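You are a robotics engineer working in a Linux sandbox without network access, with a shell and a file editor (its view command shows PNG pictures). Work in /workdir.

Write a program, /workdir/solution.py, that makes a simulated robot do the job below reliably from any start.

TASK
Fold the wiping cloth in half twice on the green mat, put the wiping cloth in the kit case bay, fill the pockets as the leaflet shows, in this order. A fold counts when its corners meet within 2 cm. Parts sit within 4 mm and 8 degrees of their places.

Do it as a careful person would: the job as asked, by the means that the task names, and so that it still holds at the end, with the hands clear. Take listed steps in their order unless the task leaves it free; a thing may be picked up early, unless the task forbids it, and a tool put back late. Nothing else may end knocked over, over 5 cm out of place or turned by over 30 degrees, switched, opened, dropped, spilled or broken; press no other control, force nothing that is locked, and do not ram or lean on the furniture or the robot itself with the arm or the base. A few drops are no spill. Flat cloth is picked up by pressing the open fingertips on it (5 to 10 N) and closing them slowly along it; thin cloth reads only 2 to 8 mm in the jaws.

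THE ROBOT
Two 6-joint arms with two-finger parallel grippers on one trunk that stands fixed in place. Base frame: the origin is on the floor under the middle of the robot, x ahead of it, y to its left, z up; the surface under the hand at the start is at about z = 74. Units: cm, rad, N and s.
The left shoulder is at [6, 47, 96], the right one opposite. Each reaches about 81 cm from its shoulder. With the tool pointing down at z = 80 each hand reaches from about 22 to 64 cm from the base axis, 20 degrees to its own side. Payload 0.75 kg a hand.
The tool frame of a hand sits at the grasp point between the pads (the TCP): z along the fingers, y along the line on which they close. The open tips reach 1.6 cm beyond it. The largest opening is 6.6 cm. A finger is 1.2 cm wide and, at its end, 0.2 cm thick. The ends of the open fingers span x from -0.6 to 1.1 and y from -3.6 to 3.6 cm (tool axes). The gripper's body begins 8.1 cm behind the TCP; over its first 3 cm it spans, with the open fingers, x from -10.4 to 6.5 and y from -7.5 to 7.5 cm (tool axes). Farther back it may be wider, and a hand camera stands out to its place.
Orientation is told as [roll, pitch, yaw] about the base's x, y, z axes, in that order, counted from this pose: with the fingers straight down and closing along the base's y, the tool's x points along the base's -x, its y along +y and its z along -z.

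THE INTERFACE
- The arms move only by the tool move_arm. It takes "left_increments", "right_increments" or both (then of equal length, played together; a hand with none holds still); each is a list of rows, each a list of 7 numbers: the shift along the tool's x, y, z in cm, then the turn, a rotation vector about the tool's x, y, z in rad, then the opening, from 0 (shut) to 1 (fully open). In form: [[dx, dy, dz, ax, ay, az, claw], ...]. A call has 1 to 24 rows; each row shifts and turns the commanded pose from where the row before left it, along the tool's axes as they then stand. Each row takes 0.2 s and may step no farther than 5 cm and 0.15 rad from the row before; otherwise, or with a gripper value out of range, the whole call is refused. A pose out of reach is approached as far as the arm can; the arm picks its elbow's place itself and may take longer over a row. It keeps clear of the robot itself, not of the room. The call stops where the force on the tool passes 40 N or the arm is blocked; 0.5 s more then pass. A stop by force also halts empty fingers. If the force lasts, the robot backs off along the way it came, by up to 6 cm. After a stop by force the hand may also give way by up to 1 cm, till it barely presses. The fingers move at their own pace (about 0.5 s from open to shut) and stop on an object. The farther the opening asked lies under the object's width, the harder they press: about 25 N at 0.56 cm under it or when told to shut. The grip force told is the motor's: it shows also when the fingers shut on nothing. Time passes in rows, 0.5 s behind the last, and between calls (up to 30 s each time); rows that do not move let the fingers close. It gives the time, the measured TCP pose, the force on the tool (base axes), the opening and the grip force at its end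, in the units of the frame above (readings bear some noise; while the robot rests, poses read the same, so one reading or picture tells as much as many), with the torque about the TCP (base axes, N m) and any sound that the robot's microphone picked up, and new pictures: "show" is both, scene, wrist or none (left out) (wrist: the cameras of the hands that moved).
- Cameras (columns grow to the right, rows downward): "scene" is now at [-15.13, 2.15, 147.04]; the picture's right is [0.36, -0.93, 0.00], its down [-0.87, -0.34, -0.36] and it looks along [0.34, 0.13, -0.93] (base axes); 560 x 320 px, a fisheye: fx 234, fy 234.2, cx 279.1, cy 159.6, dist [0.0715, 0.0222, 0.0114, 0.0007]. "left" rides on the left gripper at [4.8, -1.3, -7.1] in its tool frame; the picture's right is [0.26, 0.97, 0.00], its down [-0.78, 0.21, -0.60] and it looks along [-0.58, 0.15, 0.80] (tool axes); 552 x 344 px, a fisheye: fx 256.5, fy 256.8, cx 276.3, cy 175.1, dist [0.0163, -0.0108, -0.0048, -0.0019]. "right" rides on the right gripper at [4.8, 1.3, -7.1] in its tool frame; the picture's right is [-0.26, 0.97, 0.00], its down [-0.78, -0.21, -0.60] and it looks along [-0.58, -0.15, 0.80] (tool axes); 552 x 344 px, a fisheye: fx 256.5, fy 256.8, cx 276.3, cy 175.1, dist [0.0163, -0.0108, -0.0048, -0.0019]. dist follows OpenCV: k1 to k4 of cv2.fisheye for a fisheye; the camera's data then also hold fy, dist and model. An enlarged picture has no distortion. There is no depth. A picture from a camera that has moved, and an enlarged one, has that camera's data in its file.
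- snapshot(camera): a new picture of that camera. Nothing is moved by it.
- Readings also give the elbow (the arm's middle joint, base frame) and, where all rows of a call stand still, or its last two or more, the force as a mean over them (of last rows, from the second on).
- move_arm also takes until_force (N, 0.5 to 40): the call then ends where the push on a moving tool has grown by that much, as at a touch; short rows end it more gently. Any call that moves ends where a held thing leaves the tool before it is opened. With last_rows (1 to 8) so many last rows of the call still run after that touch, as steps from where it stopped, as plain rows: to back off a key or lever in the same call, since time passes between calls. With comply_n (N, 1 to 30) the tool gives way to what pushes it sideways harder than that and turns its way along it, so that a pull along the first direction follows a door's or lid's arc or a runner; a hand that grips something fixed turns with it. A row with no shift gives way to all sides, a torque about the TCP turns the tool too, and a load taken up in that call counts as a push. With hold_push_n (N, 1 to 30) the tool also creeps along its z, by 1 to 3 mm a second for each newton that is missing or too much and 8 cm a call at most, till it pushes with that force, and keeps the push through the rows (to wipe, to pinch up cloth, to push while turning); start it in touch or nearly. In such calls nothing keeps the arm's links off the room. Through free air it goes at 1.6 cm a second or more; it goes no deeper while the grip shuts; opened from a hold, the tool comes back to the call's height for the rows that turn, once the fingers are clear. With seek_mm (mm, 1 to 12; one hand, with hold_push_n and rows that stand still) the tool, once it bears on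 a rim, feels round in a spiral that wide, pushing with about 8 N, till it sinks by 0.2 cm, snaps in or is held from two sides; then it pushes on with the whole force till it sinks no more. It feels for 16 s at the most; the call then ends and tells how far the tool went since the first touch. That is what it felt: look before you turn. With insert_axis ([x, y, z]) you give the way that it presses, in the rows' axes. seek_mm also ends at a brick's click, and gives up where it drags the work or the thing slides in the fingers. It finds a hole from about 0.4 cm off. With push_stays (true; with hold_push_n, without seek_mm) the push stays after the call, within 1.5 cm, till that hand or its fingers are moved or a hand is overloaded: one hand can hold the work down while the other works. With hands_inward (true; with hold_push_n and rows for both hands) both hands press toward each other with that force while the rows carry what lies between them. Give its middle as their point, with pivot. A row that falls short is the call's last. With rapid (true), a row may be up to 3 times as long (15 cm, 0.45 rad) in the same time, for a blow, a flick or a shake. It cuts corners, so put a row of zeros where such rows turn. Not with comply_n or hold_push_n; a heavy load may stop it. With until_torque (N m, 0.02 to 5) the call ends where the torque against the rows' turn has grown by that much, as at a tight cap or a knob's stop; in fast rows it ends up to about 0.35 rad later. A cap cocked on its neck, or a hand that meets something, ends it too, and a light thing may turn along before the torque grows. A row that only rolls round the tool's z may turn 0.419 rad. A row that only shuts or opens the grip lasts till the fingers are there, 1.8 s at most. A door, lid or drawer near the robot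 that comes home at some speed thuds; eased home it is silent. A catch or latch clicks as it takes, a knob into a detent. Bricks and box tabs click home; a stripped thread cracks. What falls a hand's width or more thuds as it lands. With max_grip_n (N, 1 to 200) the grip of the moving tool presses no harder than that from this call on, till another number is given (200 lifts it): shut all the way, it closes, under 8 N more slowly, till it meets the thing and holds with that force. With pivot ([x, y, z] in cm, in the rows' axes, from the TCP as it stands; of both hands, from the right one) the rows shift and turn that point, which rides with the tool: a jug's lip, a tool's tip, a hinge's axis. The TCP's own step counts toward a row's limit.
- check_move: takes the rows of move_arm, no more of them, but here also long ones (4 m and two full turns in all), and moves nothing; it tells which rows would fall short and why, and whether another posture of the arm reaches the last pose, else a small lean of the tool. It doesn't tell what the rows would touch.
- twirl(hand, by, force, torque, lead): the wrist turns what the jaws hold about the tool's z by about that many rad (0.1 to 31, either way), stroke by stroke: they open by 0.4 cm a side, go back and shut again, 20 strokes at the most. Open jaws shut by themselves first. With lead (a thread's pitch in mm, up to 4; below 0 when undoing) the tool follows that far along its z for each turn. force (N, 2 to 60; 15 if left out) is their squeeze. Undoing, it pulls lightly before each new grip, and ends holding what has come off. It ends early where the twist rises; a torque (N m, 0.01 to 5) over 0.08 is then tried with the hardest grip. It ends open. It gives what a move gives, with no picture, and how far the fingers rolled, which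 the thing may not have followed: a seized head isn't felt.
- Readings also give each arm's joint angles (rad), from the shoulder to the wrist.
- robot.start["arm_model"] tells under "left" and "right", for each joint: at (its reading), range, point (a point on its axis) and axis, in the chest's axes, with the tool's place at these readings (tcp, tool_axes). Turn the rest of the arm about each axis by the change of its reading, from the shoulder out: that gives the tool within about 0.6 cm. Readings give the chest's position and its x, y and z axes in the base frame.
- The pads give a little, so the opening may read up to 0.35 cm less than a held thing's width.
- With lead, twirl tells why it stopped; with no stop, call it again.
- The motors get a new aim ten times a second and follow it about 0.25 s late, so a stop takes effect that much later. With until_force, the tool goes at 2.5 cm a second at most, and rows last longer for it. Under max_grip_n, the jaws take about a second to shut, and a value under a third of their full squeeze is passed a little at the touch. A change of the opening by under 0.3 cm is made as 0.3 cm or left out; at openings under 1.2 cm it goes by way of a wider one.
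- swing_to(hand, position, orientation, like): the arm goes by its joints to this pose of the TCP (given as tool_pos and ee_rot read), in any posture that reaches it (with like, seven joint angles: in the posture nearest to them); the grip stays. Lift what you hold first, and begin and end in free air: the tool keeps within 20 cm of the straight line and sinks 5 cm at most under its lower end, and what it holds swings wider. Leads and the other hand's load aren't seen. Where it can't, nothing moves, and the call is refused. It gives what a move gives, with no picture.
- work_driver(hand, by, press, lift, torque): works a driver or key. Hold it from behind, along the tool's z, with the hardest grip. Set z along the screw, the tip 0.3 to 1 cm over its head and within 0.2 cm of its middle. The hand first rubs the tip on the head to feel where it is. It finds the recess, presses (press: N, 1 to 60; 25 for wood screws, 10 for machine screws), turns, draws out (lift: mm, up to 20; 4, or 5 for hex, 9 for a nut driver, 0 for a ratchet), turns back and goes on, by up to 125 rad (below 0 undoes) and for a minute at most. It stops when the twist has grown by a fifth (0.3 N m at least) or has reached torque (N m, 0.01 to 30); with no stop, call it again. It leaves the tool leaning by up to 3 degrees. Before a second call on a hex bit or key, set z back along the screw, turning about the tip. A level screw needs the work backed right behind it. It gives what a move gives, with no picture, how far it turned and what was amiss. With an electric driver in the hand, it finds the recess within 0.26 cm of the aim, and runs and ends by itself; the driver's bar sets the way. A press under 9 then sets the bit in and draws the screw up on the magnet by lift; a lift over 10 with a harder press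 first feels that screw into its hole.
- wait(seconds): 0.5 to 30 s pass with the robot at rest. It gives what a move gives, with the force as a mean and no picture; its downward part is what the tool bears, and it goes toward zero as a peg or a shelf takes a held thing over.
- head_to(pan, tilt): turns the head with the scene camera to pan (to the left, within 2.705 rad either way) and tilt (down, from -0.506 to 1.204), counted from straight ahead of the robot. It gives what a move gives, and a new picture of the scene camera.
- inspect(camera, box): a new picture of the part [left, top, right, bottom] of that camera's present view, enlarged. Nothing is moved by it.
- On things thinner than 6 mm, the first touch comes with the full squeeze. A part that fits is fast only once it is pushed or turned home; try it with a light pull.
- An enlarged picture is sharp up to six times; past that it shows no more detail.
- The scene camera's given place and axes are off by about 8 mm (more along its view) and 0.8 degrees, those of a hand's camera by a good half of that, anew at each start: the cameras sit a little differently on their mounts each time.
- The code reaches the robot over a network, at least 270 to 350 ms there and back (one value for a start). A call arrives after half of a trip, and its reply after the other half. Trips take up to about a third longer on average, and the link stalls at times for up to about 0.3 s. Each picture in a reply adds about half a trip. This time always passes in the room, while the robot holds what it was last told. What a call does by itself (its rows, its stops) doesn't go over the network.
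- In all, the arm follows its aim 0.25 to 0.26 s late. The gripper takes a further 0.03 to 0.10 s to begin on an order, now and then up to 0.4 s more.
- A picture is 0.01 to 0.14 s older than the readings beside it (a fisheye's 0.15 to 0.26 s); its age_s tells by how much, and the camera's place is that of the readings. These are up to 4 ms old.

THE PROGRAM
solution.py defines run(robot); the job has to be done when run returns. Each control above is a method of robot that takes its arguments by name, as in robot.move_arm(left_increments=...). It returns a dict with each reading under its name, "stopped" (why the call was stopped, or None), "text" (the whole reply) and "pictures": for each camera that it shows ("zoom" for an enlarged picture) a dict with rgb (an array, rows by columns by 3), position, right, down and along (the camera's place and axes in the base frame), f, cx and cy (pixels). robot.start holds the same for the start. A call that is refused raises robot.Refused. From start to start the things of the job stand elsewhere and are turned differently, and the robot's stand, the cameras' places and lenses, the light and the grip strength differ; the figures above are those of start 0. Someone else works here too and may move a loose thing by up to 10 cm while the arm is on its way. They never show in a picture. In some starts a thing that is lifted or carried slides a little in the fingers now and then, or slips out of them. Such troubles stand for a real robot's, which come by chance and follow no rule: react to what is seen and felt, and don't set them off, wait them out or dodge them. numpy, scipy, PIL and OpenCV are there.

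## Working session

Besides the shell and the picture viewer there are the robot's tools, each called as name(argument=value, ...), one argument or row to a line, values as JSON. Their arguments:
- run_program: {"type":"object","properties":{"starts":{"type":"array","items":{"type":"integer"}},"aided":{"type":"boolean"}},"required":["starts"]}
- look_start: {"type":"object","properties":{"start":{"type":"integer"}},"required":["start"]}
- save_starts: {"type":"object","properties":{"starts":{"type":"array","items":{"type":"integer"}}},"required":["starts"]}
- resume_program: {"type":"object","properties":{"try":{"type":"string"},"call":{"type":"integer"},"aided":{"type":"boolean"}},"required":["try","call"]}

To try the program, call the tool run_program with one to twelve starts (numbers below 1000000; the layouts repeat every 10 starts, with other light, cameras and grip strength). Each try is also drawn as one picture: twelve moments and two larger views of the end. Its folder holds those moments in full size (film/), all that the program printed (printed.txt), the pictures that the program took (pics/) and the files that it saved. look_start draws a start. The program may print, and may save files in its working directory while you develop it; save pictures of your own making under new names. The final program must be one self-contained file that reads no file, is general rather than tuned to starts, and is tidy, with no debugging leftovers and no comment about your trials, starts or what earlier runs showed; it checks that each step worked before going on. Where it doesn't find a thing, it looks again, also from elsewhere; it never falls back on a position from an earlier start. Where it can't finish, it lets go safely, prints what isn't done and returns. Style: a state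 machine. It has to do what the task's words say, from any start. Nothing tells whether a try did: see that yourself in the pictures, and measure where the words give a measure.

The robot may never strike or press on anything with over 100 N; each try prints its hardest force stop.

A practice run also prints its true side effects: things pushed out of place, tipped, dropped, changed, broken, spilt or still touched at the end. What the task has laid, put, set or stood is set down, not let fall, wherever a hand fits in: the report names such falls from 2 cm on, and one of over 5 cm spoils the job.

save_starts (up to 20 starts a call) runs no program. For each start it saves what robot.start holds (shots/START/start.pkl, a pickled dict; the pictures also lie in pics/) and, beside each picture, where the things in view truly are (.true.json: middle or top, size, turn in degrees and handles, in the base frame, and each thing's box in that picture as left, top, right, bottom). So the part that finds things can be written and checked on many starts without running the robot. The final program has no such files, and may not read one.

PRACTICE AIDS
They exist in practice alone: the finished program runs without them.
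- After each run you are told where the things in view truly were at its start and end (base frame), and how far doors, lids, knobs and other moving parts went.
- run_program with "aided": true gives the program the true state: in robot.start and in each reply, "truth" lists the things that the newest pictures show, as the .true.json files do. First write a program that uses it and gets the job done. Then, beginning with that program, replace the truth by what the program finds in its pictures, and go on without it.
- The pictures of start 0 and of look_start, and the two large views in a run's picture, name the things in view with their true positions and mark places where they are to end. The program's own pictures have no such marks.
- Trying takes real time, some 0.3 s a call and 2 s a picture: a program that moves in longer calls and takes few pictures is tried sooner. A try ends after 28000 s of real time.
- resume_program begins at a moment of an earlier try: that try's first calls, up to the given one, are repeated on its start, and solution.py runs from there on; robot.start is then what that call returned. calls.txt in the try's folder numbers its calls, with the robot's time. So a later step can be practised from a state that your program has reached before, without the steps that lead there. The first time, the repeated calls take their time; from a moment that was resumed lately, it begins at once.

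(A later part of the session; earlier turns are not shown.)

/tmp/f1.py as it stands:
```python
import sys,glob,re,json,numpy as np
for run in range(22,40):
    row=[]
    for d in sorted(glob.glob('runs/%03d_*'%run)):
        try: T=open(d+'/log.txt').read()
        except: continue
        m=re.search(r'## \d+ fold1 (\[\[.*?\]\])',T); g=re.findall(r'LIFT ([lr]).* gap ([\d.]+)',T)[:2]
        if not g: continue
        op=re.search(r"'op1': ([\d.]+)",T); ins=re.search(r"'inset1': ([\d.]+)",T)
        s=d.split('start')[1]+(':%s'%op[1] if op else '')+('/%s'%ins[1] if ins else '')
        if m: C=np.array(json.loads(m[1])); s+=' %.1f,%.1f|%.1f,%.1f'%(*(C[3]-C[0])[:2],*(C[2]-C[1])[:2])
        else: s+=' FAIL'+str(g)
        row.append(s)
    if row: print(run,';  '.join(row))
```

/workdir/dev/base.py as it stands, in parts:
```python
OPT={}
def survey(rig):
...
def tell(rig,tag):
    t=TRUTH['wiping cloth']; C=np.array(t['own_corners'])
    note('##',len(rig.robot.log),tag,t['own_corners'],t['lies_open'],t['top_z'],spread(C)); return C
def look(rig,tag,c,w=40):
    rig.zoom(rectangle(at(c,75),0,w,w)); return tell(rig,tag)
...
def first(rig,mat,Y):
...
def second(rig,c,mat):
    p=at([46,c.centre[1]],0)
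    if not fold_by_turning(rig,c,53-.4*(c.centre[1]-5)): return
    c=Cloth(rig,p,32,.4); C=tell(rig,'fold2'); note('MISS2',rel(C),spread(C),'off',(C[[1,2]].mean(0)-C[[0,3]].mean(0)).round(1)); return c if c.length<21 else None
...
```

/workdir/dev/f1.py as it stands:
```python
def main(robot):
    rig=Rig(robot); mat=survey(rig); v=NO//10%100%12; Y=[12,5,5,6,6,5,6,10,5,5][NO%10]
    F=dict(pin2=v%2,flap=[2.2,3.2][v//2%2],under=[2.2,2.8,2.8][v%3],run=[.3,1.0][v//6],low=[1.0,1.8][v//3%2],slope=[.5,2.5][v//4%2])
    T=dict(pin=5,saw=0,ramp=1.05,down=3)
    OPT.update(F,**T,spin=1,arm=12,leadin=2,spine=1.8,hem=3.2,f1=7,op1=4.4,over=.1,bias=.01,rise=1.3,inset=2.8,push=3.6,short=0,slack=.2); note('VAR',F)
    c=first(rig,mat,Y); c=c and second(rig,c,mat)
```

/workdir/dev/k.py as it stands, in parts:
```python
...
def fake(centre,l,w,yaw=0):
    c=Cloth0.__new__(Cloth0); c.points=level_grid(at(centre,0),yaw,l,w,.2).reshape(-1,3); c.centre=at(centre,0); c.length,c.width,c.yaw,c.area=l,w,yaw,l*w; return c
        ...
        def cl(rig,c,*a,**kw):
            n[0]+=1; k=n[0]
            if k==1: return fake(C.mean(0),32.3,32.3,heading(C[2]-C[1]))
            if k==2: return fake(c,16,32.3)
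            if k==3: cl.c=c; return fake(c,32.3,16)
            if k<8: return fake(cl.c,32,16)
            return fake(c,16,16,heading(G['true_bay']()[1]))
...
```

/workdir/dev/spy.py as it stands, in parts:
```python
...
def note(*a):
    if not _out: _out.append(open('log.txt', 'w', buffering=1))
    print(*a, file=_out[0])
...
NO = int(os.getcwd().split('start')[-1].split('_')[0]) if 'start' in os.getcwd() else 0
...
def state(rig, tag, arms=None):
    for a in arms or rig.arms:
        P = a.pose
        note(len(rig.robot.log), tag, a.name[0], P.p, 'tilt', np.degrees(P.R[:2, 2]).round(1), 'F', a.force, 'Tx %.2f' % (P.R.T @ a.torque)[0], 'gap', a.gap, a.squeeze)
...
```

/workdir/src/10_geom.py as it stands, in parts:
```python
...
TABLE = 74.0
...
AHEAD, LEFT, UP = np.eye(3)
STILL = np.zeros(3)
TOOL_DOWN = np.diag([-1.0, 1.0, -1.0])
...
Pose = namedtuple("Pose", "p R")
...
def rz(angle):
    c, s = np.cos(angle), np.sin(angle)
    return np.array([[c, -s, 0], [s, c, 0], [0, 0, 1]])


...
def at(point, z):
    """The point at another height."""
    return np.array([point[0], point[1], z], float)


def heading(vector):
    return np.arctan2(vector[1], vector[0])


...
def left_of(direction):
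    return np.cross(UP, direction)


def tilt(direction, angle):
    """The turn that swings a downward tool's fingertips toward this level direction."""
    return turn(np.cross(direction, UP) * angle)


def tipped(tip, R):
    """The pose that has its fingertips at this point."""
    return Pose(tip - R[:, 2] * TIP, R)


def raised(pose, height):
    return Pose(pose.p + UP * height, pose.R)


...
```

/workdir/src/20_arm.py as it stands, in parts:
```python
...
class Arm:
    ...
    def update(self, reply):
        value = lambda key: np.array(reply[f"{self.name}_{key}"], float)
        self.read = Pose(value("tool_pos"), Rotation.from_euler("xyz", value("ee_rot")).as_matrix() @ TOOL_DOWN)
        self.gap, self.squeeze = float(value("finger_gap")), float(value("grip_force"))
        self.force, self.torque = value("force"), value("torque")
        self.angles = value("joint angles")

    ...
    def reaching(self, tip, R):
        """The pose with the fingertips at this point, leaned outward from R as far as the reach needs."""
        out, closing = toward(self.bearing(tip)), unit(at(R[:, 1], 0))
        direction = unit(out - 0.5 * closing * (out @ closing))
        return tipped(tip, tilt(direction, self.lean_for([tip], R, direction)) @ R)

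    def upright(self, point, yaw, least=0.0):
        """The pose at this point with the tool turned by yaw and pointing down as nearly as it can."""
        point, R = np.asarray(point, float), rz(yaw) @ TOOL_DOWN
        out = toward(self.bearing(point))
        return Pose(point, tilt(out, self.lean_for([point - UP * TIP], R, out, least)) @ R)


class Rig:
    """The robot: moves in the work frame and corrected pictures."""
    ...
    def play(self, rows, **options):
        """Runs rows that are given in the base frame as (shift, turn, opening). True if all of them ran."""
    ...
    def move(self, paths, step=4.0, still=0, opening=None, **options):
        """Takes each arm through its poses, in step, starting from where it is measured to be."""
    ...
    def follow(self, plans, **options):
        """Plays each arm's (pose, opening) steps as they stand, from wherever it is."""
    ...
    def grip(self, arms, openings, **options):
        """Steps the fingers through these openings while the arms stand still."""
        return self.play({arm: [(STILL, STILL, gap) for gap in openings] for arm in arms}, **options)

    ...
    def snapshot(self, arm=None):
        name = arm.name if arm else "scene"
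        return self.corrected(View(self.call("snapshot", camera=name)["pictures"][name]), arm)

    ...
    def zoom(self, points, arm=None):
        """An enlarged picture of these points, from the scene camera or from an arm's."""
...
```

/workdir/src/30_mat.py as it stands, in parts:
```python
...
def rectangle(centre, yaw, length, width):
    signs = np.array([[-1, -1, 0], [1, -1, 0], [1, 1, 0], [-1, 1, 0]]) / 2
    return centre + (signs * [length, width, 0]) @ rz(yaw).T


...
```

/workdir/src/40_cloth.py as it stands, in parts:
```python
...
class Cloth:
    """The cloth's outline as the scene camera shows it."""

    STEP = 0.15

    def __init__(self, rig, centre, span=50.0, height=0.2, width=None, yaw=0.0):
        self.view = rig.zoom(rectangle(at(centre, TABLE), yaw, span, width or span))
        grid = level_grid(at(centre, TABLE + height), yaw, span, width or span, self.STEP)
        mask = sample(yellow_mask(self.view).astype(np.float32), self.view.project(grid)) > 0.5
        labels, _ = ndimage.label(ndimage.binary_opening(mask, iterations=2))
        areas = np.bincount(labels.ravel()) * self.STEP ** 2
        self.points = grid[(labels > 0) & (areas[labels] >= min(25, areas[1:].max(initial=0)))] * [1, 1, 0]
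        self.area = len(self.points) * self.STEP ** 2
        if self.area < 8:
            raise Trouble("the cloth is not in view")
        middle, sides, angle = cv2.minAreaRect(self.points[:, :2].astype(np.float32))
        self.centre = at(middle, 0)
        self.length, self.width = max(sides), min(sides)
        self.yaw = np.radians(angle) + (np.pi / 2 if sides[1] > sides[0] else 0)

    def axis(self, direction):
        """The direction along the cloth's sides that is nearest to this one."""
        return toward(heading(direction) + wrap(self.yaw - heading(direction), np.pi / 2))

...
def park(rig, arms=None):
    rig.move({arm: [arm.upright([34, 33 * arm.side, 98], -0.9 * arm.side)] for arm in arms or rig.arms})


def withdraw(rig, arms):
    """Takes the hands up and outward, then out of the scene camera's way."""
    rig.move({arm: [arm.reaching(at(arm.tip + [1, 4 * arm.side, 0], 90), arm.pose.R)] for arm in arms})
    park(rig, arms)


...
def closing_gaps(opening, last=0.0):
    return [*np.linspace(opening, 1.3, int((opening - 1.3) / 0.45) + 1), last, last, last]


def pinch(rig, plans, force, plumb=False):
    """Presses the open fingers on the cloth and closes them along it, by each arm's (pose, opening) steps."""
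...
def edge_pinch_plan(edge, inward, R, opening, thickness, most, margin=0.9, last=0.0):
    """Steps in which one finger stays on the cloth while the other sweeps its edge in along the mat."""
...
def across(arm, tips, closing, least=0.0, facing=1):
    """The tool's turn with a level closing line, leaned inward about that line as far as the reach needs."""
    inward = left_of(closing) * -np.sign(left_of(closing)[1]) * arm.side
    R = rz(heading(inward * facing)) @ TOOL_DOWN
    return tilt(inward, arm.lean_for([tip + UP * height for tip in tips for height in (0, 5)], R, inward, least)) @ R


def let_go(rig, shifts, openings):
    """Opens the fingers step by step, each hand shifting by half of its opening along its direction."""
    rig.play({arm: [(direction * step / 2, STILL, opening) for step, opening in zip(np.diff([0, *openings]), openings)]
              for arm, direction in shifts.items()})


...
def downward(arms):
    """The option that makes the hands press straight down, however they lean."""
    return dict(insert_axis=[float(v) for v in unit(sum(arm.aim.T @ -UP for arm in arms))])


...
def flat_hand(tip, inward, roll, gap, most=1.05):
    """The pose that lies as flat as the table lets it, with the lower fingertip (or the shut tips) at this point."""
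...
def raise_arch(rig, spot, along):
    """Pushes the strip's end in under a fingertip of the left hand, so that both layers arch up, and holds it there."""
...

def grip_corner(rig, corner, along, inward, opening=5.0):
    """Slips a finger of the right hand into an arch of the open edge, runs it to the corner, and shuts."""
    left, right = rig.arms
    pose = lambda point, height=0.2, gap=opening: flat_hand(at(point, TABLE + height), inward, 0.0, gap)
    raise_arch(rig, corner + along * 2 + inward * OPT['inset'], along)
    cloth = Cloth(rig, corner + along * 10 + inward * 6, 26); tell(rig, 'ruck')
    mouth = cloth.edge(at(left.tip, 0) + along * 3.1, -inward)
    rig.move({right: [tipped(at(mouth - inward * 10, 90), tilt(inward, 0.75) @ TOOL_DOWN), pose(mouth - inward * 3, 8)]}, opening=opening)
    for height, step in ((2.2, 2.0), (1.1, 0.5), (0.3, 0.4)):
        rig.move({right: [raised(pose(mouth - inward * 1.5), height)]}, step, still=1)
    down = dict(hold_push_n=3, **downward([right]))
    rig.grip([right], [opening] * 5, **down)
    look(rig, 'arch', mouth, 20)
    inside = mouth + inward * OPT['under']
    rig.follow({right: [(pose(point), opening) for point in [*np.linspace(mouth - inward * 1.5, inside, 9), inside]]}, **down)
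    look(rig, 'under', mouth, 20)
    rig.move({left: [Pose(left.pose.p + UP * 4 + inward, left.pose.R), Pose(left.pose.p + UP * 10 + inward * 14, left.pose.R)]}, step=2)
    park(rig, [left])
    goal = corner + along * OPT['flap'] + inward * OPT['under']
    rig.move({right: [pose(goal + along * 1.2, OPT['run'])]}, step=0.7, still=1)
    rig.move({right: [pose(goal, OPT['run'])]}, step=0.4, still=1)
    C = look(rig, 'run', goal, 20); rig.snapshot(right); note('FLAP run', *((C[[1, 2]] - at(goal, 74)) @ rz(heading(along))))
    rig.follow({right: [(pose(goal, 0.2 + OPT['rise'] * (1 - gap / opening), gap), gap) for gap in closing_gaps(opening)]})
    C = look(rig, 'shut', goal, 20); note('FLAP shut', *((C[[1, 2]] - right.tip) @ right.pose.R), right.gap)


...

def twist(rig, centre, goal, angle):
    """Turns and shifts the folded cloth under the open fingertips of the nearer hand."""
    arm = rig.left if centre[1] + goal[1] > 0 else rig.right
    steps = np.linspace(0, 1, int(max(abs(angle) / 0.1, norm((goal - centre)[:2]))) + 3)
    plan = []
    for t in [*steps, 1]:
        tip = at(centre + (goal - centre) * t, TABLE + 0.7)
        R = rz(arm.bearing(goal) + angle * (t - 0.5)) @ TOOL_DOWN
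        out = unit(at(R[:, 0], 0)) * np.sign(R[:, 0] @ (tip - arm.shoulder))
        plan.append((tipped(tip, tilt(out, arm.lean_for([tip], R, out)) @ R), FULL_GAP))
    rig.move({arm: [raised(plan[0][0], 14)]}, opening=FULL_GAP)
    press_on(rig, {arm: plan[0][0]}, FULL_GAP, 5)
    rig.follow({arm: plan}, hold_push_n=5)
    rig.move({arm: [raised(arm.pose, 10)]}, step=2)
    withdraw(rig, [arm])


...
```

View /workdir/view/a.png

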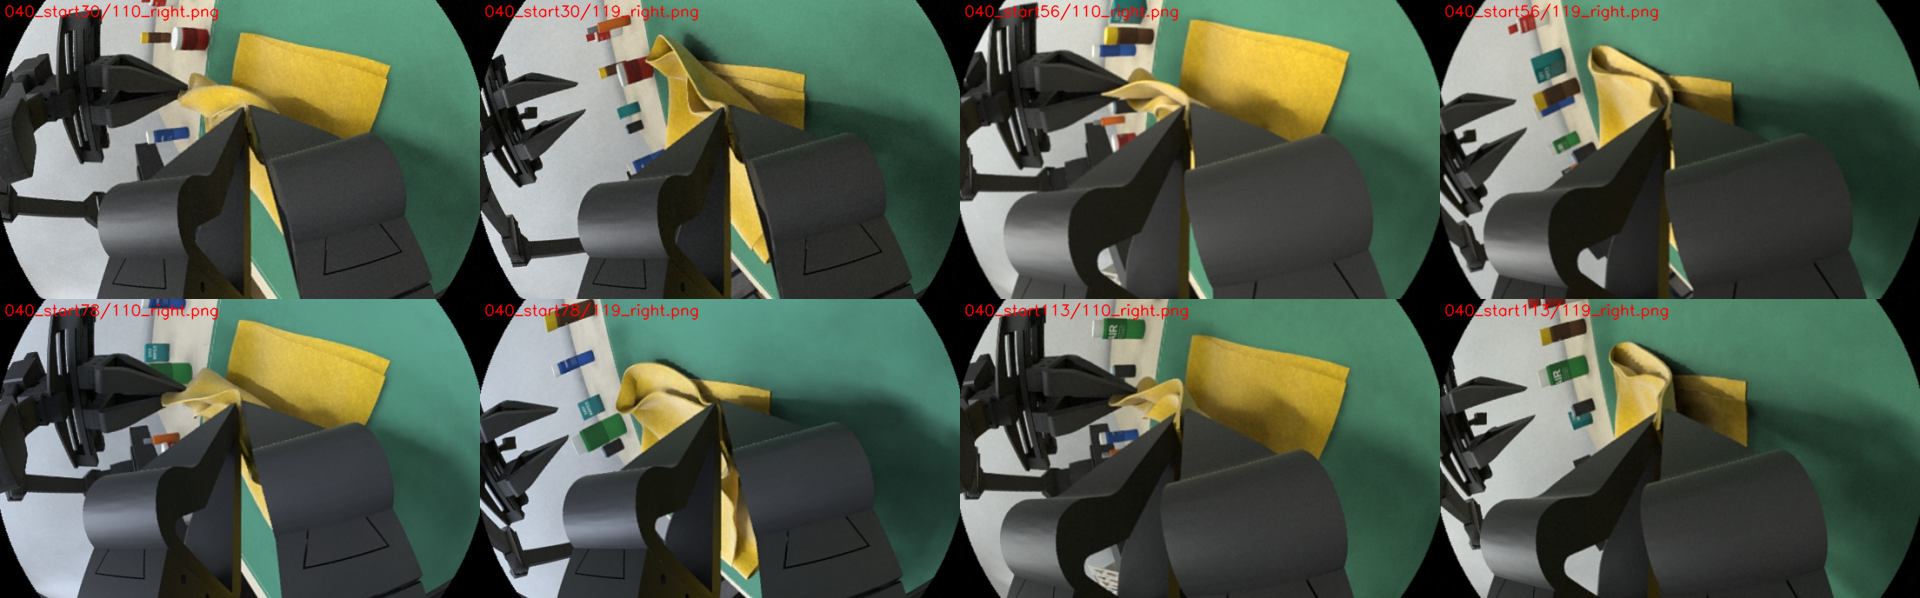

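```bash
cd /workdir; python3 - <<'E'
s=open('src/40_cloth.py').read()
s=s.replace('''    """The cloth's outline as the scene camera shows it."""''','''    """The cloth's outline as the scene camera, or an arm's, shows it."""''')
s=s.replace("height=0.2, width=None, yaw=0.0):\n        self.view = rig.zoom(rectangle(at(centre, TABLE), yaw, span, width or span))","height=0.2, width=None, yaw=0.0, arm=None):\n        self.view = rig.zoom(rectangle(at(centre, TABLE), yaw, span, width or span), arm)")
s=s.replace("if self.area < 8:","if self.area < 3:")
a=s.index('def grip_corner'); b=s.index('def twist')
new='''def grip_corner(rig, corner, along, inward, opening=4.4):
    """Slips a finger of the right hand into an arch of the open edge and shuts on both layers near the corner."""
    left, right = rig.arms
    pose = lambda point, height=0.2, gap=opening: flat_hand(at(point, TABLE + height), inward, 0.0, gap)
    raise_arch(rig, corner + along * 2 + inward * OPT['inset'], along)
    cloth = Cloth(rig, corner + along * 10 + inward * 6, 26); C = tell(rig, 'ruck')
    pin = at(left.tip, 0)
    pinned = cloth.corner(-along - inward) - pin
    note('pinned', pinned, C[2] - pin)
    mouth = cloth.edge(pin + along * 3.1, -inward)
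    rig.move({right: [tipped(at(mouth - inward * 10, 90), tilt(inward, 0.75) @ TOOL_DOWN), pose(mouth - inward * 3, 8)]}, opening=opening)
    for height, step in ((2.2, 2.0), (1.1, 0.5), (0.3, 0.4)):
        rig.move({right: [raised(pose(mouth - inward * 1.5), height)]}, step, still=1)
    down = dict(hold_push_n=3, **downward([right]))
    rig.grip([right], [opening] * 5, **down)
    look(rig, 'arch', mouth, 20)
    inside = mouth + inward * OPT['under']
    rig.follow({right: [(pose(point), opening) for point in [*np.linspace(mouth - inward * 1.5, inside, 9), inside]]}, **down)
    look(rig, 'under', mouth, 20)
    rig.play({right: [(UP * 0.6, STILL, opening)] * 3})
    back = (left.tip + pinned - corner) @ along
    rig.play({left: [(-along * back / 6, STILL, 0.0)] * 6, right: [(-along * back / 6, STILL, opening)] * 6})
    look(rig, 'flat', mouth, 20)
    flat = at(left.tip, 0) + pinned
    lift = {left: [Pose(left.pose.p + UP * 4 + inward, left.pose.R), Pose(left.pose.p + UP * 10 + inward * 14, left.pose.R)]}
    if OPT['flap'] < 4:
        rig.move(lift, step=2)
    goal = flat + along * OPT['flap'] + inward * OPT['under']
    rig.move({right: [pose(goal, 1.2)]}, step=0.4, still=2)
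    C = look(rig, 'run', goal, 20)
    rig.follow({right: [(pose(goal, 1.2 + OPT['rise'] * (1 - gap / opening), gap), gap) for gap in closing_gaps(opening)]})
    C = look(rig, 'shut', goal, 20); rig.snapshot(right)
    held = (right.tip - flat) @ along, (right.tip - flat) @ inward
    note('FLAP shut', *((C[[1, 2]] - right.tip) @ right.pose.R), right.gap, 'reckoned', np.round(held, 2))
    if OPT['flap'] >= 4:
        rig.move(lift, step=2)
    park(rig, [left])
    return held


def fold_by_turning(rig, cloth, farthest):
    """Turns the strip's near half over like a page. Its open side is on the right."""
    left, right = rig.arms
    ahead = cloth.axis(AHEAD)
    aside = left_of(ahead)
    corner = cloth.corner(-ahead - aside)
    width, length = (cloth.corner(aside - ahead) - corner) @ aside, (cloth.corner(ahead - aside) - corner) @ ahead
    flap, depth = grip_corner(rig, corner, ahead, aside)
    seen = Cloth(rig, cloth.centre, 40); C = tell(rig, 'held')
    edge = seen.edge(seen.corner(aside - ahead) - aside * OPT['spine'] + ahead * 2, -ahead)
    R = across(left, [at(edge, TABLE)], ahead, 0.3)
    pinch(rig, {left: edge_pinch_plan(edge, ahead, R, 4.8, 0.15, 0.1)}, 7, True)
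    rig.move({left: [raised(left.pose, 5)], right: [raised(right.pose, 4)]}, step=1.5, still=1)
    state(rig, 'LIFT'); C = look(rig, 'lift2', corner + aside * 8, 26); note('FLAP lift', *((C[[1, 2]] - right.tip) @ right.pose.R))
    if min(arm.gap for arm in rig.arms) < 0.1:
        return False
    ends = {left: (OPT['hem'], width - OPT['spine']), right: (flap, depth)}
    target, radius = corner + ahead * (farthest - corner[0]), length / 2 - 3

    def go(*stations, **options):
        paths = {arm: [] for arm in rig.arms}
        for back, height, roll in stations:
            tips = {arm: at(target - ahead * (along + back) + aside * inset, TABLE + height) for arm, (along, inset) in ends.items()}
            paths[left].append(left.reaching(at(tips[left], TABLE + max(height, 1.8)), R))
            paths[right].append(flat_hand(tips[right], aside, -roll, 0.0, 1.15))
        rig.move(paths, **options)

    go((length - 2 * max(flap, 3) - 6.5, 10, 0.8), (radius + 3, radius - 0.6, 1.3), step=1.5, still=2)
    C = look(rig, 'top2', at(right.tip, 0) + AHEAD * 14, 30); rig.snapshot(right); note('FLAP top', *((C[[1, 2]] - right.tip) @ right.pose.R))
    F = (C[[1, 2]] - right.tip).mean(0) @ right.pose.R
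    ends[right] = (np.hypot(F[0], F[1]) - OPT['short'], -F[2] + OPT['inward'])
    ends[left] = (OPT['hem'], ends[right][1] + (left.tip - right.tip) @ aside - OPT['slack'])
    seen = Cloth(rig, target + ahead * 3 + aside * 6, 14, width=22, yaw=heading(ahead)); C = tell(rig, 'aim')
    found = seen.corner(ahead - aside) - ahead * 0.4
    note('target', found - C[[0, 3]].mean(0), 'moved', (found - target)[:2])
    target = found
    go((radius - 1, radius - 1, 1.7), (radius - 4, radius - 3, 2.1), (4, 6.2, 2.7), step=1.5, still=2)
    seen = Cloth(rig, target, 8, yaw=heading(ahead), arm=right); C = tell(rig, 'late')
    target = seen.corner(ahead - aside) - ahead * 0.4; note('late', target - C[[0, 3]].mean(0))
    go((1.2, 3.9, 2.95), step=1.0, still=1)
    go((0.3, 2.6, 2.98), step=0.7, still=1)
    go((0, 1.8, 2.98), step=0.5, still=1)
    middle = target - ahead * 8 + aside * 8
    C = look(rig, 'laid2', middle, 28); note('tip', right.tip - target, np.round(ends[right], 2), 'FLAP', *((C[[1, 2]] - right.tip) @ right.pose.R))
    let_go(rig, {left: STILL}, (1.5, 2.8, 2.8))
    rig.move({left: [Pose(left.pose.p + ahead * 0.7 + UP * 4, left.pose.R), Pose(left.pose.p + ahead * 1.5 + aside * 3 + UP * 10, left.pose.R)]}, step=1.2)
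    look(rig, 'left2', middle, 28); rig.snapshot(right)
    low = right.tip
    rig.follow({right: [(flat_hand(low, aside, -2.98, gap, 1.15), gap) for gap in (0.0, 1.5, 2.2, 3.0, 3.0)]})
    held = right.pose
    rig.move({right: [Pose(held.p - aside * 4.5 + UP * 1.0, held.R), Pose(held.p - aside * 7 + UP * 9, held.R @ rz(-0.4))]}, step=1.0)
    look(rig, 'out2', middle, 28)
    rig.move({right: [right.upright([42, -25, 96], -1.5)]})
    withdraw(rig, rig.arms)
    return True


'''
open('src/40_cloth.py','w').write(s[:a]+new+s[b:])
open('dev/f1.py','w').write('''def main(robot):
    rig=Rig(robot); mat=survey(rig); v=NO//10%100%12; Y=[12,5,5,6,6,5,6,10,5,5][NO%10]
    F=dict(flap=[4.5,3.4,2.4][v%3],under=[2.8,3.4][v//3%2],inset=[2.8,3.4][v//3%2],push=[3.4,4.0][v//6],hem=[3.2,2.4][v%2])
    T=dict(pin=5,saw=0,ramp=1.05,down=3)
    OPT.update(F,**T,spin=1,arm=12,leadin=2,spine=1.8,f1=7,op1=4.4,over=.1,bias=.01,rise=.6,short=0,inward=.5,slack=.2); note('VAR',F)
    c=first(rig,mat,Y); c=c and second(rig,c,mat)
''')
s=open('dev/k.py').read()
s=s.replace("if k<8: return fake(cl.c,32,16)","if k in(4,5): return fake(cl.c+AHEAD*1.7*(k==4),32-3.4*(k==4),16)\n            if k<8: return fake(at([53-.4*(cl.c[1]-5)-8,cl.c[1]],0),16,16)")
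open('dev/k.py','w').write(s)
E
dev/build.sh dev/base.py dev/f1.py; python3 dev/k.py 0 5 | grep -v ", 21,"
```

```text
built
```

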